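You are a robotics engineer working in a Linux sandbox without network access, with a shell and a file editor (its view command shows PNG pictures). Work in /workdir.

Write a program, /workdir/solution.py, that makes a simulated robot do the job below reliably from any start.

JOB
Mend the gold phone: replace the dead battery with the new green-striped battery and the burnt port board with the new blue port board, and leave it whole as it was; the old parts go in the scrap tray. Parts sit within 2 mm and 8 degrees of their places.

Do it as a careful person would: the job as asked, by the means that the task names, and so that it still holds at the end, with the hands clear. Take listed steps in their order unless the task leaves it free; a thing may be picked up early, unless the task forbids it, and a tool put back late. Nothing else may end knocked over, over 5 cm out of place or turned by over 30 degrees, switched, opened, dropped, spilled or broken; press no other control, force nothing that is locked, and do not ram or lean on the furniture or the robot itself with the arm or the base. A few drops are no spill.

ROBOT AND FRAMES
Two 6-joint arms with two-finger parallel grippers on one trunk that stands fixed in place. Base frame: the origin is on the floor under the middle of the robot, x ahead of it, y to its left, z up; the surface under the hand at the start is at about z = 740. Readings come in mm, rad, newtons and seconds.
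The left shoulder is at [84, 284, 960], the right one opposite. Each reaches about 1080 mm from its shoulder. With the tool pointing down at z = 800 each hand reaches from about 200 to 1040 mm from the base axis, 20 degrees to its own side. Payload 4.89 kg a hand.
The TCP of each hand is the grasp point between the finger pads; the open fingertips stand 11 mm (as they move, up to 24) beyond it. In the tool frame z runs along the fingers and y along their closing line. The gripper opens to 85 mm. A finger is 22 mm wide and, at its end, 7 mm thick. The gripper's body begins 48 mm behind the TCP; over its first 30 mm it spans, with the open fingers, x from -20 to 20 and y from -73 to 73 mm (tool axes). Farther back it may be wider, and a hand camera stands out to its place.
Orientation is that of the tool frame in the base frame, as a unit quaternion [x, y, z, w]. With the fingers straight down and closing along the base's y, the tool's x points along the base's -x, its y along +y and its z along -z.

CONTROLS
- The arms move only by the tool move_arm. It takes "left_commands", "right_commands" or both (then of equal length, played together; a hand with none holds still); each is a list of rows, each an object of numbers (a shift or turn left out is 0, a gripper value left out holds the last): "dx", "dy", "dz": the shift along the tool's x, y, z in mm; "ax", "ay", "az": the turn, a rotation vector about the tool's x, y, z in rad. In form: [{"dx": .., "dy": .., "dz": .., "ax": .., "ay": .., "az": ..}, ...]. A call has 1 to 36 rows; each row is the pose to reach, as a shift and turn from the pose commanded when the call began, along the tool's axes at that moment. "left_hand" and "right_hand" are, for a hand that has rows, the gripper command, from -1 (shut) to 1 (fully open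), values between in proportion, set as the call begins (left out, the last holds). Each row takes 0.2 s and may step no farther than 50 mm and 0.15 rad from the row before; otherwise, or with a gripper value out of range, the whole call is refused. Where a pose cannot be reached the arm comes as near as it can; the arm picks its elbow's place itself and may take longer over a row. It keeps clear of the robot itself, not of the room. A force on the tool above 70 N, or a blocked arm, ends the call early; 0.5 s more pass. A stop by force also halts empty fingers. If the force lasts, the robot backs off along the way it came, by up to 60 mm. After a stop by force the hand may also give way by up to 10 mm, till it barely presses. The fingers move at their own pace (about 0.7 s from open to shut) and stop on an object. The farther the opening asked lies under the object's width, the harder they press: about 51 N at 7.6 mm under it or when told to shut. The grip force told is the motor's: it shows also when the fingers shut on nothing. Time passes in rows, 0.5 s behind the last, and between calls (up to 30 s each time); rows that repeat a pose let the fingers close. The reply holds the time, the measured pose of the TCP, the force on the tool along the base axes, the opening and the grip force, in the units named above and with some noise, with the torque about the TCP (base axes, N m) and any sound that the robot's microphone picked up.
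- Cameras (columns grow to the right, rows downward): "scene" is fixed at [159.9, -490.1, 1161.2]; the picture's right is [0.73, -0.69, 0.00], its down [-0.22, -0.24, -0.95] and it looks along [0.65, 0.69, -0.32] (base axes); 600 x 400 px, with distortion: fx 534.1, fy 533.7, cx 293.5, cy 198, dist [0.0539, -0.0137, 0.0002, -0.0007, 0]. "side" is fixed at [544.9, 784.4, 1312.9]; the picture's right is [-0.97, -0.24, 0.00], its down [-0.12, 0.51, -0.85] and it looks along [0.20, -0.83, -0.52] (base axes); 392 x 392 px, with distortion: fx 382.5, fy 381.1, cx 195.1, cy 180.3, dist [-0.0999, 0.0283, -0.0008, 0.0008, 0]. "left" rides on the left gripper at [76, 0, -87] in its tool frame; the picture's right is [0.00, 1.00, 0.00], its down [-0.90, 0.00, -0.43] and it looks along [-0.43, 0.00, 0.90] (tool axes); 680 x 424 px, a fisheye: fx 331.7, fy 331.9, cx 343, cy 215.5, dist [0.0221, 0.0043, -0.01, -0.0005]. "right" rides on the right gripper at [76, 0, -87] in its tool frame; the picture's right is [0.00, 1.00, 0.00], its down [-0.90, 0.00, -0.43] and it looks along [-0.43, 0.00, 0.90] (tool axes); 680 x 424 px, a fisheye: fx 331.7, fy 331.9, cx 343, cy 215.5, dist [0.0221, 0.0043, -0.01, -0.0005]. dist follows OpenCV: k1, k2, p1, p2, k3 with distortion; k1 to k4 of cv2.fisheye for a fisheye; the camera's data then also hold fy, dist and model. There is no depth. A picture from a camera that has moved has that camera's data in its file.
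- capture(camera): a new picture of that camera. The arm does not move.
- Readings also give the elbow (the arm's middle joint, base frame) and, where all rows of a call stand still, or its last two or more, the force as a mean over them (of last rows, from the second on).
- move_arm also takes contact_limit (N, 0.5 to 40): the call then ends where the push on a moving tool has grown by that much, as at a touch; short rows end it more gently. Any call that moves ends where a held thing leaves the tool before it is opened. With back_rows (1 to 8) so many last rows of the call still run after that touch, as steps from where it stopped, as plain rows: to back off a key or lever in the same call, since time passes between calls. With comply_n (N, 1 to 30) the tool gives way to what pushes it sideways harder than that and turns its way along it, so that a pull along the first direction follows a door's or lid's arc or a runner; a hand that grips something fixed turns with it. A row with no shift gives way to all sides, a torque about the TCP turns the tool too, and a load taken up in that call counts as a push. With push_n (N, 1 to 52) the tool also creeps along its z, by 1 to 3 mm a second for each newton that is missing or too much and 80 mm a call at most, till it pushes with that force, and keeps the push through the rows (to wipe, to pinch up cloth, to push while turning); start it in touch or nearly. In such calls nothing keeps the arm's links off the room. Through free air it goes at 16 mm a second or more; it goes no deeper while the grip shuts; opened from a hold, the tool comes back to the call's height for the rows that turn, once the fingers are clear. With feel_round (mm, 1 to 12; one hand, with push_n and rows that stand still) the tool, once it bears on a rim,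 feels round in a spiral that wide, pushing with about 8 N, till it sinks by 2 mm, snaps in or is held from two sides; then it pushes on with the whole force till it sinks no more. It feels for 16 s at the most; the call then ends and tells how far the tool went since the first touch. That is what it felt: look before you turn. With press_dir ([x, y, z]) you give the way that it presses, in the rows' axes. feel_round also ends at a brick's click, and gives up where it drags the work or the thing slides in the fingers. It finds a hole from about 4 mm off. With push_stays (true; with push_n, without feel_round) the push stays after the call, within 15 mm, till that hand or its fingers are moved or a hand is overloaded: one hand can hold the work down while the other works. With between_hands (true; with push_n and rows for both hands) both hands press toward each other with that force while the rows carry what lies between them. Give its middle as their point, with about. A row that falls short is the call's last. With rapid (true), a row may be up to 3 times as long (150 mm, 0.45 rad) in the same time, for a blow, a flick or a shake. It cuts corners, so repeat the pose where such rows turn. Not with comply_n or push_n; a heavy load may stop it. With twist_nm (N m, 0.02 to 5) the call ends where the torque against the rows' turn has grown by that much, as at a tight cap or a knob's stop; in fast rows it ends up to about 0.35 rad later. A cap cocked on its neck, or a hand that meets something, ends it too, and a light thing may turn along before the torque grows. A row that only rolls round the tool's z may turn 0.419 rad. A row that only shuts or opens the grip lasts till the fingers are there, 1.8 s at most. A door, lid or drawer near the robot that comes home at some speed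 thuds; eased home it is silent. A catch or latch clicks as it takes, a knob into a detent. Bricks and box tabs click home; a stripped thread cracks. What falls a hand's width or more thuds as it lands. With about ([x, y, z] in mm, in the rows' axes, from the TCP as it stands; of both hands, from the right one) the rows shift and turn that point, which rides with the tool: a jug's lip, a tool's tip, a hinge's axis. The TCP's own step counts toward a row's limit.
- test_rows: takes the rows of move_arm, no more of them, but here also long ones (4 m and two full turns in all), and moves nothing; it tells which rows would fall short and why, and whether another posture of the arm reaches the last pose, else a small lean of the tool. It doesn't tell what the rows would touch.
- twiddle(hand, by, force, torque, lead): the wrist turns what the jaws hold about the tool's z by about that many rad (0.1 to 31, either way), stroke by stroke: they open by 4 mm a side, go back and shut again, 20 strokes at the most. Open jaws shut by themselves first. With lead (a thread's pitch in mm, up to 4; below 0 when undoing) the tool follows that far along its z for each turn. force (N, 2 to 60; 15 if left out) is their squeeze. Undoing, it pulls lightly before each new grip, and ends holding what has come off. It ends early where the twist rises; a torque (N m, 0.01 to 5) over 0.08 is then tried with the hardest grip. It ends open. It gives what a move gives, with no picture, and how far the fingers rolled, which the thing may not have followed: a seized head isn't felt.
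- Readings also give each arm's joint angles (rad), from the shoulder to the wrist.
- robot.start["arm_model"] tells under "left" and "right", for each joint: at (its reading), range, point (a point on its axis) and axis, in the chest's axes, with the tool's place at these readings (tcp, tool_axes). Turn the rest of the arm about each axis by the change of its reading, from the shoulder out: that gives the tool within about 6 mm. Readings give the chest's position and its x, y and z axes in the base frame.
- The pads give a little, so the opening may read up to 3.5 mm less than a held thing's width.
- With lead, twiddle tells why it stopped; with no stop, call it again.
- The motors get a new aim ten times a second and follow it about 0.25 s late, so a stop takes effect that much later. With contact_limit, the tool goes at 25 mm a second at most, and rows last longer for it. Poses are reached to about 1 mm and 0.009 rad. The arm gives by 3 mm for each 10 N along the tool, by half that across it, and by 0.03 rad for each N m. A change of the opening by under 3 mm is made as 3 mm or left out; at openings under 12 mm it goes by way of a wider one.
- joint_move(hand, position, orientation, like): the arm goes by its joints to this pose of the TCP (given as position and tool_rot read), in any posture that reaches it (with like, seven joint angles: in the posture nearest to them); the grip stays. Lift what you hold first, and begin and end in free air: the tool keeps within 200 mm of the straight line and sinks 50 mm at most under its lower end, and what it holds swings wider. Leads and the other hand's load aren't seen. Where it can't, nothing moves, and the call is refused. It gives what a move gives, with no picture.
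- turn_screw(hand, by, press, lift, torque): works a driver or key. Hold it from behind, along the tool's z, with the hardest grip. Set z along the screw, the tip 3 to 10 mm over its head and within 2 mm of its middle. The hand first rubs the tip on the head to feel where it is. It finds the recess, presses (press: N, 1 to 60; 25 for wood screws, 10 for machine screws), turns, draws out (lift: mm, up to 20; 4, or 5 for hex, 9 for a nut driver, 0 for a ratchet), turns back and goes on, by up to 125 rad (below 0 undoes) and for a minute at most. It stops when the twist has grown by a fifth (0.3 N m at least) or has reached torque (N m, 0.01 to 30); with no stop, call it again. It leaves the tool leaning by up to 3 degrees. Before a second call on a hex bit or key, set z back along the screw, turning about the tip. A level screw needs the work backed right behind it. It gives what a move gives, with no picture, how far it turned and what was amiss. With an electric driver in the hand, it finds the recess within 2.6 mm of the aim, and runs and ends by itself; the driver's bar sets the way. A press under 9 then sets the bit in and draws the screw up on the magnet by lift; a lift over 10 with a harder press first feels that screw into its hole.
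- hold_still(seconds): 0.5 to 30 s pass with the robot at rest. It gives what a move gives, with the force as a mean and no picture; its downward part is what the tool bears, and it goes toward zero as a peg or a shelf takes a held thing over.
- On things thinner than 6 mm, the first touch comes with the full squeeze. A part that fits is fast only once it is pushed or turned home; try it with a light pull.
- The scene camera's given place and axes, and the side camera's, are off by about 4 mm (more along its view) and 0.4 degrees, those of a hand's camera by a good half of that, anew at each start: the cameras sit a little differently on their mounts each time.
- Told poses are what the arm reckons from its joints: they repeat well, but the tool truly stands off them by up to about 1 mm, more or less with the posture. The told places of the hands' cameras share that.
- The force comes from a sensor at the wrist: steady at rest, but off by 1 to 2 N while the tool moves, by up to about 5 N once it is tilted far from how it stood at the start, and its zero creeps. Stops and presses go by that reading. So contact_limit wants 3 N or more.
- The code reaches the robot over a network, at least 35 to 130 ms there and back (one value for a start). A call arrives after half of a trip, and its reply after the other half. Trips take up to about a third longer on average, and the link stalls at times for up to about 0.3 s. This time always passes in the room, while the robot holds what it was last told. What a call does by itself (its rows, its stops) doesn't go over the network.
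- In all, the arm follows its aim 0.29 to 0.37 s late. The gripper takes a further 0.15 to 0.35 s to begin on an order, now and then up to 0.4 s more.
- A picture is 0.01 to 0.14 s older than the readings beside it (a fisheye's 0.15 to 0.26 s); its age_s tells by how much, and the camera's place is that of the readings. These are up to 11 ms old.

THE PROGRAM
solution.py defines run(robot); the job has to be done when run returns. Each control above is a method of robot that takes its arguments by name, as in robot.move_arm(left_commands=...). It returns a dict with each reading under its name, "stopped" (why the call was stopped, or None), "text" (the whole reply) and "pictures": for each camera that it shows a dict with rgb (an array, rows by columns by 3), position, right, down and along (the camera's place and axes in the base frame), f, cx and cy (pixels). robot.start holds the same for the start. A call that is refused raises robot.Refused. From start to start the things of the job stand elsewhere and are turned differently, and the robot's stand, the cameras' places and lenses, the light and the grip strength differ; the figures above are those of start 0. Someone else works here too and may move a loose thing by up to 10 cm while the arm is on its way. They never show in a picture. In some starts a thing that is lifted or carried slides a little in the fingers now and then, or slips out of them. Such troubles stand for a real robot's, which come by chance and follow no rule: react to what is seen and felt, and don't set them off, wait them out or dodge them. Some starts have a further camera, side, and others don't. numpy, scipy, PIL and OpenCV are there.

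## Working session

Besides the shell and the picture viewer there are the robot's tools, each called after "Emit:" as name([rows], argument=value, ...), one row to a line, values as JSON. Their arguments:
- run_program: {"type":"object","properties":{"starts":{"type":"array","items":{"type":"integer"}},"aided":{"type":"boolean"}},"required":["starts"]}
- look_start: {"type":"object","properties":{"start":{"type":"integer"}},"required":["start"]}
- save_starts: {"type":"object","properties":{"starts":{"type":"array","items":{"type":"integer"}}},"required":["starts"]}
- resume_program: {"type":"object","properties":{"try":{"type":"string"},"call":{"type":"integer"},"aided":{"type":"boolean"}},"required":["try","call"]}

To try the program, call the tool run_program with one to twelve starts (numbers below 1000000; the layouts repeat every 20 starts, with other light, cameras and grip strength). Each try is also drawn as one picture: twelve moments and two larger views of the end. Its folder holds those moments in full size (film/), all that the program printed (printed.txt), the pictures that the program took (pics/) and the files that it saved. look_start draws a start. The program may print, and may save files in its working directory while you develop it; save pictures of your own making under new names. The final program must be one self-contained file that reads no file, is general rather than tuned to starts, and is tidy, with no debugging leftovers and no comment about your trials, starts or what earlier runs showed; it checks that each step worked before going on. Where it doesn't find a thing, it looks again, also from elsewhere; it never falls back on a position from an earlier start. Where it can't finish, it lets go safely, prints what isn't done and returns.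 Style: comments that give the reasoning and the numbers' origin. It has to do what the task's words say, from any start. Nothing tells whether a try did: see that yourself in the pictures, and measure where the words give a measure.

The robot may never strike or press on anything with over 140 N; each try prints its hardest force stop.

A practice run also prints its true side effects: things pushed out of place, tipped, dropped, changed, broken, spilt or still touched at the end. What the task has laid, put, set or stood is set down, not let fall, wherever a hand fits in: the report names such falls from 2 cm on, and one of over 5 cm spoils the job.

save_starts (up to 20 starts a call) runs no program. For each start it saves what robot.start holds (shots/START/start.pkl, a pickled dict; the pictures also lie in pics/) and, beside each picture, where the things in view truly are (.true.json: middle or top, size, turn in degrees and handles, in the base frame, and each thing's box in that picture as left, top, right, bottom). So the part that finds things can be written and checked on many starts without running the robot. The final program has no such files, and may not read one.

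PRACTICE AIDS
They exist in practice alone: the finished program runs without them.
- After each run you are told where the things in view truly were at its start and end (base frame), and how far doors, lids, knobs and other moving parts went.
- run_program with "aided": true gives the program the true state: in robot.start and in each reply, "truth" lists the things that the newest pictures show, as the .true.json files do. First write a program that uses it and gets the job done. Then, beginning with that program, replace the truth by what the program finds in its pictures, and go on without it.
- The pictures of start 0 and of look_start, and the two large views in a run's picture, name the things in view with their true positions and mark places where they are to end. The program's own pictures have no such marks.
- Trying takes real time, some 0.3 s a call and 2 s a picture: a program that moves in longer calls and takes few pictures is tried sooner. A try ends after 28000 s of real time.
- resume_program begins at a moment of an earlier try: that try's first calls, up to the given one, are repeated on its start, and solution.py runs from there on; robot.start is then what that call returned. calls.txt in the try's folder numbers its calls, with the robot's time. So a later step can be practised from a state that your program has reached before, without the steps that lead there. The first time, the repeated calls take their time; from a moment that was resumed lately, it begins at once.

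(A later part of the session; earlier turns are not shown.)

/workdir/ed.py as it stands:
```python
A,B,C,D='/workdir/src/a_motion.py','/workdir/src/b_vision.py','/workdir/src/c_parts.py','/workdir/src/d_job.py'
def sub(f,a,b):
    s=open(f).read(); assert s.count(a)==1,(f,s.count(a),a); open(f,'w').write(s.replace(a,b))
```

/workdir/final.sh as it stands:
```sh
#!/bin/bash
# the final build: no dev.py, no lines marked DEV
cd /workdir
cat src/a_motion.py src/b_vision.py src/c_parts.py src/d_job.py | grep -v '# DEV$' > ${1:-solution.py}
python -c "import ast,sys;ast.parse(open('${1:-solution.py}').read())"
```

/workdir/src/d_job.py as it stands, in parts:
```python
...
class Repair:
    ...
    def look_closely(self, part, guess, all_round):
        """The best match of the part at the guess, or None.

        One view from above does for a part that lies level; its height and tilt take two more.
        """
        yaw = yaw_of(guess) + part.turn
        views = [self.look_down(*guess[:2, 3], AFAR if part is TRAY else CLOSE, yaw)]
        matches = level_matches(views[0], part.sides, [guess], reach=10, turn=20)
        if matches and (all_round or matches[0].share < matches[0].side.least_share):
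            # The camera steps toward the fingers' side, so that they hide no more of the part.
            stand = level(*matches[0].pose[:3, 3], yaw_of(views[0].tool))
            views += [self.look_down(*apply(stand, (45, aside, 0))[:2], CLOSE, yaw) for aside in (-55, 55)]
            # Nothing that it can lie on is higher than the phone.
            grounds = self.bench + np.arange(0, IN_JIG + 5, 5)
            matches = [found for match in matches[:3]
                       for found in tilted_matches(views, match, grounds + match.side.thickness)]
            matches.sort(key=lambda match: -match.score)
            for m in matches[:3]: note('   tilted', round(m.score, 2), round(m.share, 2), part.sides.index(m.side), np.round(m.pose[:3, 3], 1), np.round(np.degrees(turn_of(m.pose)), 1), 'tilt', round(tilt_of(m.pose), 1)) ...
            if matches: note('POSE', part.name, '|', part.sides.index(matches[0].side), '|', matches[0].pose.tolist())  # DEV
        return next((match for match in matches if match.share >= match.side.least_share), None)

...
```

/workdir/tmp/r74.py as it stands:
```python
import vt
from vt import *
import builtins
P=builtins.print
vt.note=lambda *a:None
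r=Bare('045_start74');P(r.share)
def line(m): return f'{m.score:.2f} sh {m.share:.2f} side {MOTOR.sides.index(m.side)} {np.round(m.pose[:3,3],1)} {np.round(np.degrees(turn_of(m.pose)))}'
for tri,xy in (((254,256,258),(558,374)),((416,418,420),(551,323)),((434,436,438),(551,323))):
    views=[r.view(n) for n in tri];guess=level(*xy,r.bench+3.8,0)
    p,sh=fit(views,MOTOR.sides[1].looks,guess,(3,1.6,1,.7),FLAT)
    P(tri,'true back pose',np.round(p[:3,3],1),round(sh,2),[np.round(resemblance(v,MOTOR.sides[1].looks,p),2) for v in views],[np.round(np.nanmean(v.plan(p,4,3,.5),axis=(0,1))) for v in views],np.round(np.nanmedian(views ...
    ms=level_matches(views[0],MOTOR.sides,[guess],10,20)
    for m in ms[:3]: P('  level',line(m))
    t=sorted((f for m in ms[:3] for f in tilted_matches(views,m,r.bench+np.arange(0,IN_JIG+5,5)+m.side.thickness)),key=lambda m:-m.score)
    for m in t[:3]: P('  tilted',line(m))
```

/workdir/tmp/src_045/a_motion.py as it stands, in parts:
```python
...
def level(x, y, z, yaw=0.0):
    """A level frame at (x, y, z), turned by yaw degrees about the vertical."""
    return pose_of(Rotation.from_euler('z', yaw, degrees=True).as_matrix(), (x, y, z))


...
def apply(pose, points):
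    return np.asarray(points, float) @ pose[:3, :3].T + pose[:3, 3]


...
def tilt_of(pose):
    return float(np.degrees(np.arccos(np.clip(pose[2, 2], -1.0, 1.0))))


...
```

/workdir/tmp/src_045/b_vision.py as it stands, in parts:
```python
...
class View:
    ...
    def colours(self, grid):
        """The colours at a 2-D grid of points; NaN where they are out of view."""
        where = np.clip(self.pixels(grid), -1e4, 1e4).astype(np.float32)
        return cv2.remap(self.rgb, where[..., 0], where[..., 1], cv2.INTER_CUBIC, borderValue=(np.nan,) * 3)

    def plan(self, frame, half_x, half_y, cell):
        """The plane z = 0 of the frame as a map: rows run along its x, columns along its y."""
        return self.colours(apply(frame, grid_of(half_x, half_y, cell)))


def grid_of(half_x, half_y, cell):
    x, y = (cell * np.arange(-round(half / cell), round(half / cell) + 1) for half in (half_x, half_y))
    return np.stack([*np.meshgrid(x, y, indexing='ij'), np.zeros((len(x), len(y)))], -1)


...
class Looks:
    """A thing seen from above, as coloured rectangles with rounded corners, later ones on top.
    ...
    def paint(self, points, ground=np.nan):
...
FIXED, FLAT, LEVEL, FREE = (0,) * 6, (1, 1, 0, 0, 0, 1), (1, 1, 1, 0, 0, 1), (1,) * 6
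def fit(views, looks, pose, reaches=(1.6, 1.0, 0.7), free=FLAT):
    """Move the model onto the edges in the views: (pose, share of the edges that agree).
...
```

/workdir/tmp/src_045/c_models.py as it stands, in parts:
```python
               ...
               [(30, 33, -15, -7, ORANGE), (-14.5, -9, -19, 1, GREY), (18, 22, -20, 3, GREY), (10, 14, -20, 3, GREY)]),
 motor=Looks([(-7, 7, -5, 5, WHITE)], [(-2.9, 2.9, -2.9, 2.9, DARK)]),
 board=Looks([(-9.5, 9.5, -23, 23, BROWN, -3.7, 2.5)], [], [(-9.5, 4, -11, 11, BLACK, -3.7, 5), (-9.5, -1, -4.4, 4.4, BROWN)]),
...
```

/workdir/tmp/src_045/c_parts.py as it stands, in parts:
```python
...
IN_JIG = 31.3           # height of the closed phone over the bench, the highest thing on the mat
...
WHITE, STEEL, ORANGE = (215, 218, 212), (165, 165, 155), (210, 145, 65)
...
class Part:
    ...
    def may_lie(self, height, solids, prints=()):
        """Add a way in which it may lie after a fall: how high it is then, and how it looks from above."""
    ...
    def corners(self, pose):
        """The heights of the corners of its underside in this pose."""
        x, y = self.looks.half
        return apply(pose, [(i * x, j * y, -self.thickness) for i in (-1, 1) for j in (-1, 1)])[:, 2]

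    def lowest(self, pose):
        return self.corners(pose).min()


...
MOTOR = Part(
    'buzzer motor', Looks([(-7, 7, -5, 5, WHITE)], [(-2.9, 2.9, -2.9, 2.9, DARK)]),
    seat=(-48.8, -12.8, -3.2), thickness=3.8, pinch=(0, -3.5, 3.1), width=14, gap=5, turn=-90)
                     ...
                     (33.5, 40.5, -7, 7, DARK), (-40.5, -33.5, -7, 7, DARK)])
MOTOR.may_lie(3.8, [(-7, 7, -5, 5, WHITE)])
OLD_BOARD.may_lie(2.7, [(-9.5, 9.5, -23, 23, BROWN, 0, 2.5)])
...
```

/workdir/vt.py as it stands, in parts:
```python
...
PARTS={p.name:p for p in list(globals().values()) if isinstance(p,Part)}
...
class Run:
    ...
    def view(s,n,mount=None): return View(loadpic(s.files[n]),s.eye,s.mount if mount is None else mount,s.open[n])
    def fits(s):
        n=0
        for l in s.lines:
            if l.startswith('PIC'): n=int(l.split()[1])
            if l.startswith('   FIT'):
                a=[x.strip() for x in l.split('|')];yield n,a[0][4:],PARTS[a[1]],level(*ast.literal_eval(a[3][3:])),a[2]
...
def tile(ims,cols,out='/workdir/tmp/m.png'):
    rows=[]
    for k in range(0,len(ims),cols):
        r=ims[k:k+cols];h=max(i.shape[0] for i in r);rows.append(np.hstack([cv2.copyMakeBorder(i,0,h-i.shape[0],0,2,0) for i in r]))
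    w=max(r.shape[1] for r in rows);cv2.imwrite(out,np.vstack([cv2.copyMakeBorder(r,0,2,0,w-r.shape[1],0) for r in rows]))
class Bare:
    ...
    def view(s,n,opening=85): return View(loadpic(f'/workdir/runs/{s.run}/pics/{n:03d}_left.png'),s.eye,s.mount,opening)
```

View /workdir/tmp/m.png

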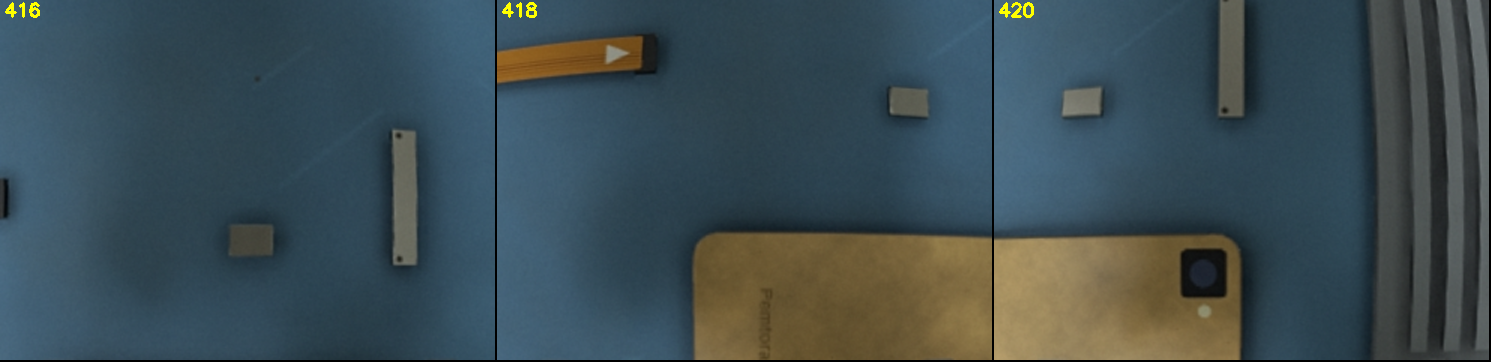

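```bash
cd /workdir && cat > tmp/marg.py <<'E'
import vt
from vt import *
import builtins
from collections import defaultdict
P=builtins.print
G=defaultdict(list)
for d in sorted(glob.glob('runs/03[69]_start*')+glob.glob('runs/04[34]_start*')):
    r=Run(os.path.basename(d));n=0;part=None;best=None;npic=0
    def flush():
        if best and npic==1:
            sh,col,pat,pose,side,k=best;v=r.view(k);L=part.sides[side].looks
            g=grid_of(*(L.half-1),.5);pl=v.colours(apply(pose,g));mo=L.paint(g)
            G[part.name].append((sh,col,pat,np.nanmedian(pl.sum(axis=2)/mo.sum(axis=2))))
    for l in r.lines:
        if l.startswith('PIC'):
            n=int(l.split()[1])
            if best: flush();best=None;part=None
            npic+=1
        elif l.startswith('find '):
            flush();part=PARTS[l[5:]];best=None;npic=0
        elif l.startswith('   cand') and part:
            a=[float(x) for x in re.findall(r'-?\d+\.?\d*',l)]
            if a[7]==0 and (best is None or sum(a[:3])>sum(best[:3])): best=(*a[:3],level(*a[3:7]),int(a[7]),n)
for k,v in G.items():
    v=np.array(v);P(k.ljust(22),len(v),'share',np.percentile(v[:,0],(0,5,50)).round(2),'colour',np.percentile(v[:,1],(0,5,50)).round(2),'pattern',np.percentile(v[:,2],(0,5,50)).round(2),'gain',np.percentile(v[:,3],(0,5,50,95,100)).round(2))
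low=[]
for d in sorted(glob.glob('runs/03[6-9]_start*')+glob.glob('runs/04[0134]_start*')):
    r=Run(os.path.basename(d))
    for i,l in enumerate(r.lines):
        if l.startswith('POSE'):
            a=l[5:].split('|');side=PARTS[a[0].strip()].sides[int(a[1])];pose=np.array(ast.literal_eval(a[2].strip()))
            low.append(side.lowest(pose)-(r.phone[2,3]-IN_JIG))
            if low[-1]<-2.2: P(r.name,a[0],a[1],round(low[-1],1),'tilt',round(tilt_of(pose)),'->',next((x[:60] for x in r.lines[i:i+25] if x.startswith(('!!','   held'))),''))
P(len(low),np.percentile(low,(1,5,25,50)).round(1))
E
PYTHONPATH=.:$PYTHONPATH python tmp/marg.py
```

```text
Traceback (most recent call last):
  File "/workdir/tmp/marg.py", line 23, in <module>
    if a[7]==0 and (best is None or sum(a[:3])>sum(best[:3])): best=(*a[:3],level(*a[3:7]),int(a[7]),n)
       ~^^^
IndexError: list index out of range
```

```bash
cd /workdir && sed -i 's/if a\[7\]==0 and/a.append(0)\n            if a[7]==0 and/' tmp/marg.py && PYTHONPATH=.:$PYTHONPATH python tmp/marg.py 2>&1 | tail -40
```

```text
038_start12 steel retainer   2  -3.6 tilt 23 -> 
038_start12 buzzer motor   2  -6.4 tilt 17 -> 
038_start12 steel retainer   1  -3.2 tilt 26 -> !! something keeps the fingers from the steel retainer; tryi
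038_start12 steel retainer   1  -5.1 tilt 26 -> !! something keeps the fingers from the steel retainer; tryi
038_start12 steel retainer   1  -6.2 tilt 9 -> !! something keeps the fingers from the steel retainer; tryi
038_start12 steel retainer   1  -3.9 tilt 30 -> !! something keeps the fingers from the steel retainer; tryi
038_start12 steel retainer   1  -3.8 tilt 5 -> !! something keeps the fingers from the steel retainer; tryi
038_start12 steel retainer   1  -3.3 tilt 31 -> !! something keeps the fingers from the steel retainer; tryi
038_start12 steel retainer   1  -4.6 tilt 34 -> !! something keeps the fingers from the steel retainer; tryi
038_start12 steel retainer   1  -2.9 tilt 29 -> !! something keeps the fingers from the steel retainer; tryi
038_start12 steel retainer   1  -3.1 tilt 25 -> !! something keeps the fingers from the steel retainer; tryi
038_start12 steel retainer   1  -5.5 tilt 25 -> !! something keeps the fingers from the steel retainer; tryi
038_start13 steel retainer   2  -3.3 tilt 24 -> !! something keeps the fingers from the steel retainer; tryi
038_start13 steel retainer   2  -2.8 tilt 24 -> !! the steel retainer is not where it was a moment ago; tryi
038_start9 loudspeaker   1  -3.6 tilt 11 ->    held [ 1.23 -0.    2.53]
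038_start9 steel retainer   2  -7.0 tilt 17 -> !! the fingers missed the steel retainer; trying again
038_start9 steel retainer   2  -9.9 tilt 24 -> 
039_start40 board guard   1  -20.3 tilt 40 -> 
040_start10 loudspeaker   1  -3.8 tilt 16 ->    held [ 0.17 -0.   -0.01]
040_start10 loudspeaker   1  -4.1 tilt 13 ->    held [ 0.94 -0.   -0.22]
040_start10 loudspeaker   1  -4.0 tilt 17 ->    held [ 0.33  0.   -0.3 ]
040_start10 loudspeaker   1  -4.0 tilt 15 ->    held [ 0.25  0.   -0.29]
040_start10 loudspeaker   1  -3.9 tilt 14 ->    held [-0.26 -0.   -0.42]
040_start10 loudspeaker   1  -4.5 tilt 20 ->    held [ 0.49  0.   -0.47]
040_start10 loudspeaker   1  -4.6 tilt 18 ->    held [ 0.33 -0.   -0.3 ]
040_start10 loudspeaker   1  -2.8 tilt 14 ->    held [ 0.31 -0.   -0.2 ]
040_start10 loudspeaker   1  -2.8 tilt 10 ->    held [ 0.14 -0.    0.12]
040_start10 loudspeaker   1  -3.9 tilt 9 ->    held [ 0.69 -0.   -0.39]
040_start10 loudspeaker   1  -4.0 tilt 16 ->    held [ 0.27  0.   -0.13]
040_start10 loudspeaker   1  -4.0 tilt 16 ->    held [ 0.31  0.   -0.22]
040_start17 buzzer motor   2  -4.0 tilt 31 -> 
041_start1 steel retainer   1  -4.5 tilt 25 -> 
041_start4 scrap tray   0  -5.9 tilt 1 ->    held [ 0.43 -0.   -0.02]
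041_start4 scrap tray   0  -7.1 tilt 3 ->    held [ 0.43 -0.   -0.02]
041_start4 ribbon bridge   2  -6.5 tilt 4 -> 
041_start4 ribbon bridge   2  -5.0 tilt 5 -> 
041_start5 board guard   0  -2.4 tilt 16 ->    held [ 0.17 -0.    0.55]
041_start5 loudspeaker   1  -4.7 tilt 17 ->    held [-0.16 -0.   -0.44]
044_start64 scrap tray   0  -7.0 tilt 3 ->    held [ 0.21  0.   -0.8 ]
332 [-7.  -4.2 -0.4  5.8]
```

```bash
cd /workdir && PYTHONPATH=.:$PYTHONPATH python tmp/marg.py 2>&1 | head -11 | cut -c1-170
```

```text
gold back shell        147 share [0.33 0.74 0.93] colour [0.69 0.76 0.86] pattern [0.47 0.8  0.85] gain [0.86 0.92 1.03 1.27 1.49]
green-striped battery  148 share [0.46 0.49 0.82] colour [0.68 0.85 0.9 ] pattern [0.53 0.72 0.8 ] gain [0.8  0.84 0.97 1.16 1.19]
blue port board        145 share [0.42 0.49 0.81] colour [0.67 0.73 0.8 ] pattern [0.68 0.73 0.84] gain [0.45 0.53 0.83 1.2  1.49]
scrap tray             148 share [0.2  0.55 0.91] colour [0.01 0.06 0.64] pattern [0.5 0.5 0.5] gain [0.87 0.92 1.14 1.68 2.34]
loudspeaker            113 share [0.72 0.76 0.87] colour [0.83 0.84 0.9 ] pattern [0.83 0.87 0.91] gain [0.79 0.82 0.99 1.2  1.57]
board guard            122 share [0.8  0.86 0.93] colour [0.72 0.85 0.9 ] pattern [0.87 0.89 0.92] gain [0.82 0.86 1.02 1.27 1.79]
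steel retainer         117 share [0.8  0.85 0.98] colour [0.75 0.8  0.9 ] pattern [0.76 0.88 0.93] gain [0.83 1.01 1.16 1.4  1.58]
ribbon bridge          129 share [0.61 0.82 0.89] colour [0.67 0.71 0.78] pattern [0.4  0.87 0.92] gain [0.47 0.52 0.63 0.89 1.  ]
dead battery           109 share [0.69 0.72 0.78] colour [0.66 0.68 0.72] pattern [0.61 0.64 0.67] gain [0.7  0.77 0.94 1.19 1.45]
buzzer motor           115 share [0.83 0.94 1.  ] colour [0.58 0.74 0.82] pattern [0.91 0.93 0.96] gain [0.36 0.39 0.49 0.61 0.76]
burnt port board       81 share [0.55 0.68 0.81] colour [0.64 0.67 0.72] pattern [0.38 0.48 0.53] gain [0.41 0.49 0.76 1.07 1.47]
```

```bash
cd /workdir && python - <<'E'
from ed import *
sub(C,"Looks([(-7, 7, -5, 5, WHITE)], [(-2.9","Looks([(-7, 7, -5, 5, STEEL)], [(-2.9")
sub(C,"MOTOR.may_lie(3.8, [(-7, 7, -5, 5, WHITE)])","MOTOR.may_lie(3.8, [(-7, 7, -5, 5, STEEL)])")
E
PYTHONPATH=.:$PYTHONPATH python tmp/r74.py | grep -v "true back" | cut -c1-90; cat > tmp/sunk.py <<'E'
from vt import *
import builtins
P=builtins.print
from collections import defaultdict
T=defaultdict(list)
for d in sorted(glob.glob('runs/03[6-9]_start*')+glob.glob('runs/04[0134]_start*')):
    r=Run(os.path.basename(d))
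    for i,l in enumerate(r.lines):
        if l.startswith('POSE'):
            a=l[5:].split('|');side=PARTS[a[0].strip()].sides[int(a[1])];pose=np.array(ast.literal_eval(a[2].strip()))
            m=side.corners(pose).mean()-(r.phone[2,3]-IN_JIG)
            nxt=next((x for x in r.lines[i+1:] if x.startswith(('!!','   held','POSE','====='))),'')
            if m<-1: T[(a[0].split()[-1],int(a[1]),'held' if 'held' in nxt else 'mishap' if '!!' in nxt else 'other')].append(round(float(m),1))
for k in sorted(T): P(k,sorted(T[k]))
E
PYTHONPATH=.:$PYTHONPATH python tmp/sunk.py
```

```text
0.9044943820224719
  level 1.52 sh 0.87 side 1 [558.6 373.4 738.5] [0. 0. 1.]
  level 1.28 sh 0.61 side 2 [558.7 370.  737.1] [ 0.  0. -0.]
  level 1.21 sh 0.57 side 2 [558.4 376.7 735.2] [0. 0. 0.]
  tilted 1.61 sh 0.96 side 1 [558.5 373.2 743.2] [-3.  1.  1.]
  tilted 1.50 sh 0.86 side 1 [558.4 373.2 743.2] [-3. -2.  0.]
  tilted 1.50 sh 0.86 side 1 [558.4 373.2 743.2] [-3. -2.  0.]
  level 1.52 sh 0.92 side 1 [550.7 322.5 742.7] [ 0.  0. -0.]
  level 1.21 sh 0.61 side 2 [550.4 319.4 748.1] [0. 0. 1.]
  level 1.21 sh 0.61 side 2 [550.8 325.7 742. ] [ 0.  0. -0.]
  tilted 1.49 sh 0.94 side 1 [550.7 322.7 743.4] [-13.   2.   1.]
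  tilted 1.49 sh 0.94 side 1 [550.7 322.7 743.4] [-13.   2.   1.]
  tilted 1.49 sh 0.94 side 1 [550.7 322.7 743.4] [-13.   2.   1.]
  level 1.59 sh 0.97 side 1 [550.6 322.2 743.6] [ 0.  0. -1.]
  level 1.22 sh 0.61 side 2 [550.6 325.3 742.3] [ 0.  0. -1.]
  tilted 1.59 sh 0.99 side 1 [550.6 322.2 743.6] [-1.  3. -1.]
  tilted 1.59 sh 0.99 side 1 [550.6 322.2 743.6] [-1.  3. -1.]
  tilted 1.59 sh 0.99 side 1 [550.6 322.2 743.6] [-1.  3. -1.]
('bridge', 2, 'other') [-4.1, -3.5]
('guard', 1, 'other') [-2.7]
('loudspeaker', 1, 'held') [-1.8, -1.7, -1.7, -1.7, -1.6, -1.6, -1.6, -1.3, -1.2, -1.2, -1.2, -1.1]
('motor', 2, 'other') [-5.5]
('retainer', 1, 'mishap') [-2.7, -2.0, -1.6, -1.6, -1.4, -1.1]
('retainer', 2, 'other') [-2.7, -2.1, -1.5]
('tray', 0, 'other') [-3.8, -3.6, -2.5]
```

```bash
cd /workdir && python - <<'E'
from ed import *
sub(D,'''            matches.sort(key=lambda match: -match.score)
''','''            # A match that has the part sunk in the bench, by more than the 2 mm that sight errs, is to lose.
            matches.sort(key=lambda match: 0.1 * max(self.bench - 2 - match.side.corners(match.pose).mean(), 0)
                         - match.score)
''')
E
cat src/chaos.py; cat drops.py
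```

```text
# ---- practice only: drop the held part at a random point of a carry
import zlib
_move = Repair.move
_persist = Repair.persist
CH = dict(rng=None, left=0)
def _chaos_move(self, *goals, **how):
    if CH['rng'] is None:
        CH['rng'] = np.random.default_rng(zlib.crc32(self.robot.start['pictures']['scene']['rgb'].tobytes()) + SEED)
    rng = CH['rng']
    if self.part and how.get('step') == 48 and len(goals) > 6 and CH['left'] > 0 and rng.random() < P_DROP:
        CH['left'] -= 1
        k = int(rng.integers(1, len(goals) - 3))
        _move(self, *goals[:k], step=48)
        name = self.part.name
        self.arm.move(*goals[k:k + 3], step=48, opening=min(85, self.part.width + 6))
        note('DROP', name, k, len(goals), np.round(self.arm.pose[:3, 3], 1))
        raise Mishap(f'(test) the {self.part_with().name} dropped')
    return _move(self, *goals, **how)
def _chaos_persist(self, step, part):
    CH['left'] = 1
    try:
        return _persist(self, step, part)
    except Trouble:
        note('TRUTH', part.name, [(t) for t in self.robot.capture(camera='left').get('truth', []) if part.name.split()[-1] in str(t)][:3])
        raise
Repair.move, Repair.persist = _chaos_move, _chaos_persist
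P_DROP, SEED = 0.6, 0
from vt import *
def crop(r,n,at,side=None,pose=None,half=62,z=3.4):
    v=r.view(n);c=v.pixels(np.array([at]))[0];im=cv2.imread(r.files[n])
    M=np.float32([[z,0,z*(half-c[0])],[0,z,z*(half-c[1])]]);o=cv2.warpAffine(im,M,(int(2*half*z),)*2,flags=cv2.INTER_CUBIC)
    o=(255*(o/255.)**.75).astype(np.uint8)
    if side is not None:
        for p in v.pixels(apply(pose,side.looks.points)): cv2.circle(o,tuple(int(round(x)) for x in M@(*p,1)),1,(0,255,0),-1)
    return o
def events(r):
    n=0;ev=[]
    for i,l in enumerate(r.lines):
        if l.startswith('PIC'): n=int(l.split()[1])
        if l.startswith('DROP') or 'slipped out' in l: ev.append(dict(n=n+1,l=l,poses=[],i=i))
        if l.startswith('POSE') and ev:
            a=l[5:].split('|');ev[-1]['poses'].append((n,PARTS[a[0].strip()].sides[int(a[1])],np.array(eval(a[2]))))
    return ev
if __name__=='__main__':
  ims=[]
  for d in sorted(glob.glob(f'runs/{sys.argv[1]}_start*')):
    r=Run(os.path.basename(d));ev=events(r)
    if any('Giving up' in l for l in r.lines) and ev:
        e=ev[-1];print(d,e['l'],e['n'],[(n,s.whole.sides.index(s),np.round(p[:3,3]).tolist(),round(tilt_of(p))) for n,s,p in e['poses'][:3]])
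        if e['poses']:
            n,s,p=e['poses'][0];row=[crop(r,k,p[:3,3],s if k!=n-2 else None,p,half=62 if s.looks.radius<45 else 150,z=2.2 if s.looks.radius<45 else .91) for k in (n-2,n-1,n)]
        else: row=[cv2.resize(cv2.imread(r.files[k])[12:412,140:540],(272,272)) for k in range(e['n'],e['n']+3)]
        cv2.putText(row[0],d[14:],(4,14),0,.5,(0,255,255),2);ims+=row
  tile(ims,6)
```

```bash
cd /workdir && ./build.sh && sed -e "s/CH\['left'\] = 1/CH['left'] = 2 * (part is MOTOR)\n    if part is NEW_BATTERY: raise Trouble('(test) enough')/" -e "s/P_DROP, SEED = 0.6, 0/P_DROP, SEED = 1.0, 7/" src/chaos.py >> solution.py && tail -12 solution.py
```

```text
        raise Mishap(f'(test) the {self.part_with().name} dropped')
    return _move(self, *goals, **how)
def _chaos_persist(self, step, part):
    CH['left'] = 2 * (part is MOTOR)
    if part is NEW_BATTERY: raise Trouble('(test) enough')
    try:
        return _persist(self, step, part)
    except Trouble:
        note('TRUTH', part.name, [(t) for t in self.robot.capture(camera='left').get('truth', []) if part.name.split()[-1] in str(t)][:3])
        raise
Repair.move, Repair.persist = _chaos_move, _chaos_persist
P_DROP, SEED = 1.0, 7
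```

Emit:
run_program(starts=[74,54,14,65,57,62], aided=true)

```text
start 74: the program ran to its end; ended at 1031 s after 568 calls; force stops 0; side effects: none; picture: runs/046_start74/film.png
truly, at the start (base frame, mm): green-striped battery middle [611.0, 28.0, 755.0], turned -65.0 degrees; blue port board middle [646.0, -59.0, 755.0], turned -65.0 degrees; phone mid frame middle [739.0, 147.0, 765.0], turned -90.0 degrees; gold back shell middle [739.0, 147.0, 767.0], turned -90.0 degrees; scrap top [906.0, -50.0, 744.0], turned -94.0 degrees; ribbed rest middle [759.0, 347.0, 745.0], turned -90.0 degrees; spares rest middle [627.0, -18.0, 746.0], turned -65.0 degrees; new display middle [572.0, -382.0, 753.0], turned 180.0 degrees; yellow sim card middle [681.0, 575.0, 753.0], turned -90.0 degrees; coin motor middle [754.0, 567.0, 755.0], turned -90.0 degrees; display rest middle [622.0, -382.0, 746.0], turned -90.0 degrees; rubber press pad middle [677.0, -382.0, 757.0], turned -90.0 degrees; white torch module middle [754.0, 619.0, 755.0], turned -90.0 degrees; steel board shield middle [831.0, 575.0, 755.0], turned -90.0 degrees; ringer speaker middle [681.0, 647.0, 755.0], turned -90.0 degrees; module rest middle [759.0, 647.0, 746.0], turned -90.0 degrees
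truly, at the end (base frame, mm): green-striped battery middle [611.0, 28.0, 755.0], turned -65.0 degrees; blue port board middle [690.0, 146.0, 766.0], turned -90.0 degrees; steel buzzer motor middle [690.0, 134.0, 766.0], turned -90.0 degrees; phone mid frame middle [739.0, 147.0, 765.0], turned -90.0 degrees; orange ribbon bridge middle [547.0, 387.0, 742.0], turned -90.0 degrees; steel retainer middle [587.0, 222.0, 742.0], turned -90.0 degrees; black board guard middle [518.0, 146.0, 743.0], turned -90.0 degrees; loudspeaker unit middle [578.0, 146.0, 743.0], turned -90.0 degrees; gold back shell middle [541.0, 308.0, 744.0], turned -90.0 degrees; dead battery middle [907.0, -65.0, 746.0], turned -91.0 degrees; burnt port board middle [904.0, -4.0, 746.0], turned -5.0 degrees; scrap top [906.0, -50.0, 744.0], turned -94.0 degrees; spares rest middle [627.0, -18.0, 746.0], turned -65.0 degrees; new display middle [572.0, -382.0, 753.0], turned 180.0 degrees; ribbed rest middle [759.0, 347.0, 745.0], turned -90.0 degrees; red frame middle [637.0, -617.0, 756.0], turned 180.0 degrees
the gold back shell slipped out of the fingers; trying again
(test) the buzzer motor dropped; trying again
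(test) the buzzer motor dropped; trying again
(test) the buzzer motor dropped; trying again
something keeps the fingers from the buzzer motor; trying again
something keeps the fingers from the buzzer motor; trying again
something keeps the fingers from the buzzer motor; trying again
something keeps the fingers from the buzzer motor; trying again
something keeps the fingers from the buzzer motor; trying again
Giving up: (test) enough. Not done: fit the green-striped battery, fit the ribbon bridge, fit the steel retainer, fit the board guard, fit the loudspeaker, fit the gold back shell, check on the dead battery, check on the burnt port board.

start 54: the program ran to its end; ended at 1214 s after 656 calls; force stops 0; side effects: none; picture: runs/046_start54/film.png
truly, at the start (base frame, mm): green-striped battery middle [611.0, 28.0, 755.0], turned -65.0 degrees; blue port board middle [646.0, -59.0, 755.0], turned -65.0 degrees; phone mid frame middle [739.0, 147.0, 765.0], turned -90.0 degrees; gold back shell middle [739.0, 147.0, 767.0], turned -90.0 degrees; scrap top [906.0, -50.0, 744.0], turned -94.0 degrees; spares rest middle [627.0, -18.0, 746.0], turned -65.0 degrees; new display middle [572.0, -382.0, 753.0], turned 180.0 degrees; display rest middle [622.0, -382.0, 746.0], turned -90.0 degrees; rubber press pad middle [677.0, -382.0, 757.0], turned -90.0 degrees; ribbed rest middle [759.0, 347.0, 745.0], turned -90.0 degrees; yellow sim card middle [681.0, 575.0, 753.0], turned -90.0 degrees
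truly, at the end (base frame, mm): green-striped battery middle [611.0, 28.0, 755.0], turned -65.0 degrees; blue port board middle [690.0, 147.0, 766.0], turned -90.0 degrees; steel buzzer motor middle [690.0, 134.0, 766.0], turned -89.0 degrees; phone mid frame middle [739.0, 147.0, 765.0], turned -90.0 degrees; orange ribbon bridge middle [518.0, 333.0, 742.0], turned -90.0 degrees; steel retainer middle [602.0, 347.0, 742.0], turned -90.0 degrees; black board guard middle [521.0, 146.0, 743.0], turned -90.0 degrees; loudspeaker unit middle [581.0, 146.0, 743.0], turned -90.0 degrees; gold back shell middle [540.0, 254.0, 744.0], turned -90.0 degrees; dead battery middle [908.0, -65.0, 746.0], turned -92.0 degrees; burnt port board middle [902.0, -4.0, 746.0], turned -2.0 degrees; scrap top [906.0, -50.0, 744.0], turned -94.0 degrees; spares rest middle [627.0, -18.0, 746.0], turned -65.0 degrees; new display middle [572.0, -382.0, 753.0], turned 180.0 degrees; ribbed rest middle [759.0, 347.0, 745.0], turned -90.0 degrees; red frame middle [637.0, -617.0, 756.0], turned 180.0 degrees
(test) the buzzer motor dropped; trying again
something keeps the fingers from the buzzer motor; trying again
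(test) the buzzer motor dropped; trying again
something keeps the fingers from the buzzer motor; trying again
something keeps the fingers from the buzzer motor; trying again
(test) the buzzer motor dropped; trying again
something keeps the fingers from the buzzer motor; trying again
the buzzer motor is not where it was a moment ago; trying again
(test) the buzzer motor dropped; trying again
Giving up: (test) enough. Not done: fit the green-striped battery, fit the ribbon bridge, fit the steel retainer, fit the board guard, fit the loudspeaker, fit the gold back shell, check on the dead battery, check on the burnt port board.

start 14: the program ran to its end; ended at 1099 s after 613 calls; force stops 0; side effects: none; picture: runs/046_start14/film.png
truly, at the start (base frame, mm): green-striped battery middle [611.0, 28.0, 755.0], turned -65.0 degrees; blue port board middle [646.0, -59.0, 755.0], turned -65.0 degrees; phone mid frame middle [739.0, 147.0, 765.0], turned -90.0 degrees; gold back shell middle [739.0, 147.0, 767.0], turned -90.0 degrees; scrap top [906.0, -50.0, 744.0], turned -94.0 degrees; ribbed rest middle [759.0, 347.0, 745.0], turned -90.0 degrees; spares rest middle [627.0, -18.0, 746.0], turned -65.0 degrees; yellow sim card middle [681.0, 575.0, 753.0], turned -90.0 degrees; coin motor middle [754.0, 567.0, 755.0], turned -90.0 degrees; white torch module middle [754.0, 619.0, 755.0], turned -90.0 degrees; steel board shield middle [831.0, 575.0, 755.0], turned -90.0 degrees; ringer speaker middle [681.0, 647.0, 755.0], turned -90.0 degrees; new display middle [572.0, -382.0, 753.0], turned 180.0 degrees; leaflet middle [1017.0, 254.0, 873.0], turned -90.0 degrees; display rest middle [622.0, -382.0, 746.0], turned -90.0 degrees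; rubber press pad middle [677.0, -382.0, 757.0], turned -90.0 degrees
truly, at the end (base frame, mm): green-striped battery middle [611.0, 28.0, 755.0], turned -65.0 degrees; blue port board middle [690.0, 147.0, 766.0], turned -90.0 degrees; steel buzzer motor middle [690.0, 134.0, 766.0], turned -90.0 degrees; phone mid frame middle [739.0, 147.0, 765.0], turned -90.0 degrees; orange ribbon bridge middle [518.0, 323.0, 742.0], turned -90.0 degrees; steel retainer middle [601.0, 336.0, 742.0], turned -90.0 degrees; black board guard middle [521.0, 146.0, 743.0], turned -90.0 degrees; loudspeaker unit middle [581.0, 147.0, 743.0], turned -90.0 degrees; gold back shell middle [542.0, 247.0, 744.0], turned -90.0 degrees; dead battery middle [908.0, -67.0, 746.0], turned -93.0 degrees; burnt port board middle [907.0, -6.0, 746.0], turned -4.0 degrees; scrap top [906.0, -50.0, 744.0], turned -94.0 degrees; spares rest middle [627.0, -18.0, 746.0], turned -65.0 degrees; new display middle [572.0, -382.0, 753.0], turned 180.0 degrees; ribbed rest middle [759.0, 347.0, 745.0], turned -90.0 degrees; red frame middle [637.0, -617.0, 756.0], turned 180.0 degrees
(test) the buzzer motor dropped; trying again
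(test) the buzzer motor dropped; trying again
something keeps the fingers from the buzzer motor; trying again
something keeps the fingers from the buzzer motor; trying again
something keeps the fingers from the buzzer motor; trying again
something keeps the fingers from the buzzer motor; trying again
the buzzer motor was not lying flat and face up; trying again
(test) the buzzer motor dropped; trying again
(test) the buzzer motor dropped; trying again
Giving up: (test) enough. Not done: fit the green-striped battery, fit the ribbon bridge, fit the steel retainer, fit the board guard, fit the loudspeaker, fit the gold back shell, check on the dead battery, check on the burnt port board.

start 65: the program ran to its end; ended at 914 s after 527 calls; force stops 0; side effects: none; picture: runs/046_start65/film.png
truly, at the start (base frame, mm): green-striped battery middle [648.0, 76.0, 755.0], turned -94.0 degrees; blue port board middle [637.0, -17.0, 755.0], turned -94.0 degrees; phone mid frame middle [739.0, 247.0, 765.0], turned -90.0 degrees; gold back shell middle [739.0, 247.0, 767.0], turned -90.0 degrees; scrap top [782.0, 19.0, 744.0], turned -92.0 degrees; spares rest middle [640.0, 28.0, 746.0], turned -94.0 degrees; ribbed rest middle [759.0, 447.0, 745.0], turned -90.0 degrees; yellow sim card middle [681.0, 675.0, 753.0], turned -90.0 degrees; scrap tray middle [782.0, 19.0, 752.0], turned -92.0 degrees; new display middle [572.0, -282.0, 753.0], turned 180.0 degrees; display rest middle [622.0, -282.0, 746.0], turned -90.0 degrees; rubber press pad middle [677.0, -282.0, 757.0], turned -90.0 degrees; ringer speaker middle [681.0, 747.0, 755.0], turned -90.0 degrees; white torch module middle [754.0, 719.0, 755.0], turned -90.0 degrees;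 steel board shield middle [831.0, 675.0, 755.0], turned -90.0 degrees
truly, at the end (base frame, mm): green-striped battery middle [648.0, 76.0, 755.0], turned -94.0 degrees; blue port board middle [690.0, 246.0, 766.0], turned -90.0 degrees; steel buzzer motor middle [690.0, 234.0, 766.0], turned 90.0 degrees; phone mid frame middle [739.0, 247.0, 765.0], turned -90.0 degrees; orange ribbon bridge middle [519.0, 412.0, 742.0], turned -90.0 degrees; steel retainer middle [602.0, 427.0, 742.0], turned -90.0 degrees; black board guard middle [527.0, 238.0, 743.0], turned -90.0 degrees; loudspeaker unit middle [587.0, 220.0, 743.0], turned -90.0 degrees; gold back shell middle [542.0, 337.0, 744.0], turned -90.0 degrees; dead battery middle [780.0, 4.0, 746.0], turned -91.0 degrees; burnt port board middle [777.0, 64.0, 746.0], turned -1.0 degrees; scrap top [782.0, 19.0, 744.0], turned -92.0 degrees; spares rest middle [640.0, 28.0, 746.0], turned -94.0 degrees; red frame middle [637.0, -517.0, 756.0], turned 180.0 degrees; ribbed rest middle [759.0, 447.0, 745.0], turned -90.0 degrees; scrap tray middle [782.0, 19.0, 752.0], turned -92.0 degrees
(test) the buzzer motor dropped; trying again
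(test) the buzzer motor dropped; trying again
something keeps the fingers from the buzzer motor; trying again
something keeps the fingers from the buzzer motor; trying again
something keeps the fingers from the buzzer motor; trying again
(test) the buzzer motor dropped; trying again
Giving up: (test) enough. Not done: fit the green-striped battery, fit the ribbon bridge, fit the steel retainer, fit the board guard, fit the loudspeaker, fit the gold back shell, check on the dead battery, check on the burnt port board.

start 57: the program ran to its end; ended at 1186 s after 611 calls; force stops 0; side effects: none; picture: runs/046_start57/film.png
truly, at the start (base frame, mm): green-striped battery middle [617.0, 19.0, 755.0], turned -91.0 degrees; blue port board middle [612.0, -74.0, 755.0], turned -91.0 degrees; phone mid frame middle [739.0, 147.0, 765.0], turned -90.0 degrees; gold back shell middle [739.0, 147.0, 767.0], turned -90.0 degrees; scrap top [768.0, -75.0, 744.0], turned -83.0 degrees; yellow sim card middle [681.0, 575.0, 753.0], turned -90.0 degrees; spares rest middle [613.0, -29.0, 746.0], turned -91.0 degrees; ribbed rest middle [759.0, 347.0, 745.0], turned -90.0 degrees; coin motor middle [754.0, 567.0, 755.0], turned -90.0 degrees; scrap tray middle [768.0, -75.0, 752.0], turned -83.0 degrees; white torch module middle [754.0, 619.0, 755.0], turned -90.0 degrees; ringer speaker middle [681.0, 647.0, 755.0], turned -90.0 degrees; new display middle [572.0, -382.0, 753.0], turned 180.0 degrees; rubber press pad middle [677.0, -382.0, 757.0], turned -90.0 degrees; steel board shield middle [831.0, 575.0, 755.0], turned -90.0 degrees; display rest middle [622.0, -382.0, 746.0], turned -90.0 degrees
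truly, at the end (base frame, mm): green-striped battery middle [617.0, 19.0, 755.0], turned -91.0 degrees; blue port board middle [690.0, 147.0, 766.0], turned -90.0 degrees; steel buzzer motor middle [690.0, 134.0, 766.0], turned -90.0 degrees; phone mid frame middle [739.0, 147.0, 765.0], turned -90.0 degrees; orange ribbon bridge middle [518.0, 318.0, 742.0], turned -90.0 degrees; steel retainer middle [601.0, 333.0, 742.0], turned -90.0 degrees; black board guard middle [527.0, 141.0, 743.0], turned -90.0 degrees; loudspeaker unit middle [587.0, 143.0, 743.0], turned -90.0 degrees; gold back shell middle [541.0, 240.0, 744.0], turned -90.0 degrees; dead battery middle [769.0, -90.0, 746.0], turned -83.0 degrees; burnt port board middle [757.0, -31.0, 746.0], turned 7.0 degrees; scrap top [768.0, -75.0, 744.0], turned -83.0 degrees; spares rest middle [613.0, -29.0, 746.0], turned -91.0 degrees; new display middle [572.0, -382.0, 753.0], turned 180.0 degrees; scrap tray middle [768.0, -75.0, 752.0], turned -83.0 degrees; ribbed rest middle [759.0, 347.0, 745.0], turned -90.0 degrees
(test) the buzzer motor dropped; trying again
something keeps the fingers from the buzzer motor; trying again
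something keeps the fingers from the buzzer motor; trying again
(test) the buzzer motor dropped; trying again
something keeps the fingers from the buzzer motor; trying again
something keeps the fingers from the buzzer motor; trying again
(test) the buzzer motor dropped; trying again
something keeps the fingers from the buzzer motor; trying again
something keeps the fingers from the buzzer motor; trying again
(test) the buzzer motor dropped; trying again
something keeps the fingers from the buzzer motor; trying again
the fingers missed the buzzer motor; trying again
Giving up: (test) enough. Not done: fit the green-striped battery, fit the ribbon bridge, fit the steel retainer, fit the board guard, fit the loudspeaker, fit the gold back shell, check on the dead battery, check on the burnt port board.

start 62: the program ran to its end; ended at 845 s after 459 calls; force stops 0; side effects: none; picture: runs/046_start62/film.png
truly, at the start (base frame, mm): green-striped battery middle [637.0, -14.0, 755.0], turned -106.0 degrees; blue port board middle [607.0, -102.0, 755.0], turned -106.0 degrees; phone mid frame middle [739.0, 147.0, 765.0], turned -90.0 degrees; gold back shell middle [739.0, 147.0, 767.0], turned -90.0 degrees; scrap top [819.0, -62.0, 744.0], turned -101.0 degrees; spares rest middle [619.0, -58.0, 746.0], turned -106.0 degrees; new display middle [572.0, -382.0, 753.0], turned -180.0 degrees; display rest middle [622.0, -382.0, 746.0], turned -90.0 degrees; ribbed rest middle [759.0, 347.0, 745.0], turned -90.0 degrees; rubber press pad middle [677.0, -382.0, 757.0], turned -90.0 degrees; yellow sim card middle [681.0, 575.0, 753.0], turned -90.0 degrees; scrap tray middle [819.0, -62.0, 752.0], turned -101.0 degrees; coin motor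 middle [754.0, 567.0, 755.0], turned -90.0 degrees
truly, at the end (base frame, mm): green-striped battery middle [637.0, -14.0, 755.0], turned -106.0 degrees; blue port board middle [690.0, 147.0, 766.0], turned -90.0 degrees; steel buzzer motor middle [690.0, 134.0, 766.0], turned -90.0 degrees; phone mid frame middle [739.0, 147.0, 765.0], turned -90.0 degrees; orange ribbon bridge middle [518.0, 327.0, 742.0], turned -90.0 degrees; steel retainer middle [601.0, 342.0, 742.0], turned -90.0 degrees; black board guard middle [530.0, 147.0, 743.0], turned -90.0 degrees; loudspeaker unit middle [590.0, 117.0, 743.0], turned -90.0 degrees; gold back shell middle [543.0, 249.0, 744.0], turned -90.0 degrees; dead battery middle [816.0, -75.0, 746.0], turned -102.0 degrees; burnt port board middle [824.0, -17.0, 746.0], turned -12.0 degrees; scrap top [819.0, -62.0, 744.0], turned -101.0 degrees; spares rest middle [619.0, -58.0, 746.0], turned -106.0 degrees; new display middle [572.0, -382.0, 753.0], turned -180.0 degrees; ribbed rest middle [759.0, 347.0, 745.0], turned -90.0 degrees; scrap tray middle [819.0, -62.0, 752.0], turned -101.0 degrees
(test) the buzzer motor dropped; trying again
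(test) the buzzer motor dropped; trying again
(test) the buzzer motor dropped; trying again
(test) the buzzer motor dropped; trying again
Giving up: (test) enough. Not done: fit the green-striped battery, fit the ribbon bridge, fit the steel retainer, fit the board guard, fit the loudspeaker, fit the gold back shell, check on the dead battery, check on the burnt port board.
```

```bash
cd /workdir && python - <<'E'
from vt import *
acc={}
for name in [f'044_start{s}' for s in range(53,65)]+['046_start65']:
    r=Run(name)
    fs=[(n,tag.strip(),pose) for n,tag,p,pose,a in r.fits() if p is MOTOR and tag.strip() in('placed','gripped')]
    for n,tag,pose in fs[-2:]:
        v=r.view(n);p,sh=fit([v],MOTOR.looks,pose,(1.6,1,.7),LEVEL)
        pl=np.nan_to_num(v.plan(p,10,8,.06));acc.setdefault((tag,name[:3]),[]).append(pl/np.median(pl[100:130,120:150])*150)
ims=[]
for k,v in acc.items():
    im=np.clip(np.mean(v,axis=0),0,255).astype(np.uint8)[::-1,::-1,::-1].copy();cv2.putText(im,' '.join(k),(4,14),0,.5,(0,255,255),2);ims.append(im)
tile(ims,4)
E
```

```text
(no output)
```

View /workdir/tmp/m.png

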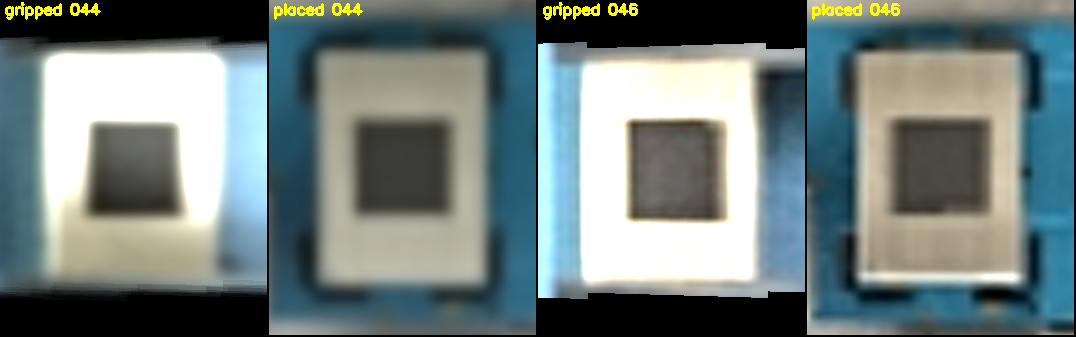

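```bash
cd /workdir && python - <<'E'
from ed import *
sub(D,'''            # A match that has the part sunk in the bench, by more than the 2 mm that sight errs, is to lose.
            matches.sort(key=lambda match: 0.1 * max(self.bench - 2 - match.side.corners(match.pose).mean(), 0)
                         - match.score)
''','''            # A match that has the part sunk in the bench, by more than the 2 mm that sight errs, is to lose.
            deep = self.bench - 2
            matches.sort(key=lambda each: 0.1 * max(deep - each.side.corners(each.pose).mean(), 0) - each.score)
''')
E
./final.sh && cp solution.py tmp/solution_047.py && rm -rf tmp/src_047 && cp -r src tmp/src_047 && diff tmp/solution_045.py solution.py; grep -nE "DEV|note\(|log_|trace\(|open\(|truth|chaos|\(test\)" solution.py; awk 'length>112' solution.py | wc -l
```

```text
688c688
<     'buzzer motor', Looks([(-7, 7, -5, 5, WHITE)], [(-2.9, 2.9, -2.9, 2.9, DARK)]),
---
>     'buzzer motor', Looks([(-7, 7, -5, 5, STEEL)], [(-2.9, 2.9, -2.9, 2.9, DARK)]),
719c719
< MOTOR.may_lie(3.8, [(-7, 7, -5, 5, WHITE)])
---
> MOTOR.may_lie(3.8, [(-7, 7, -5, 5, STEEL)])
871c871,873
<             matches.sort(key=lambda match: -match.score)
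---
>             # A match that has the part sunk in the bench, by more than the 2 mm that sight errs, is to lose.
>             deep = self.bench - 2
>             matches.sort(key=lambda each: 0.1 * max(deep - each.side.corners(each.pose).mean(), 0) - each.score)
0
```

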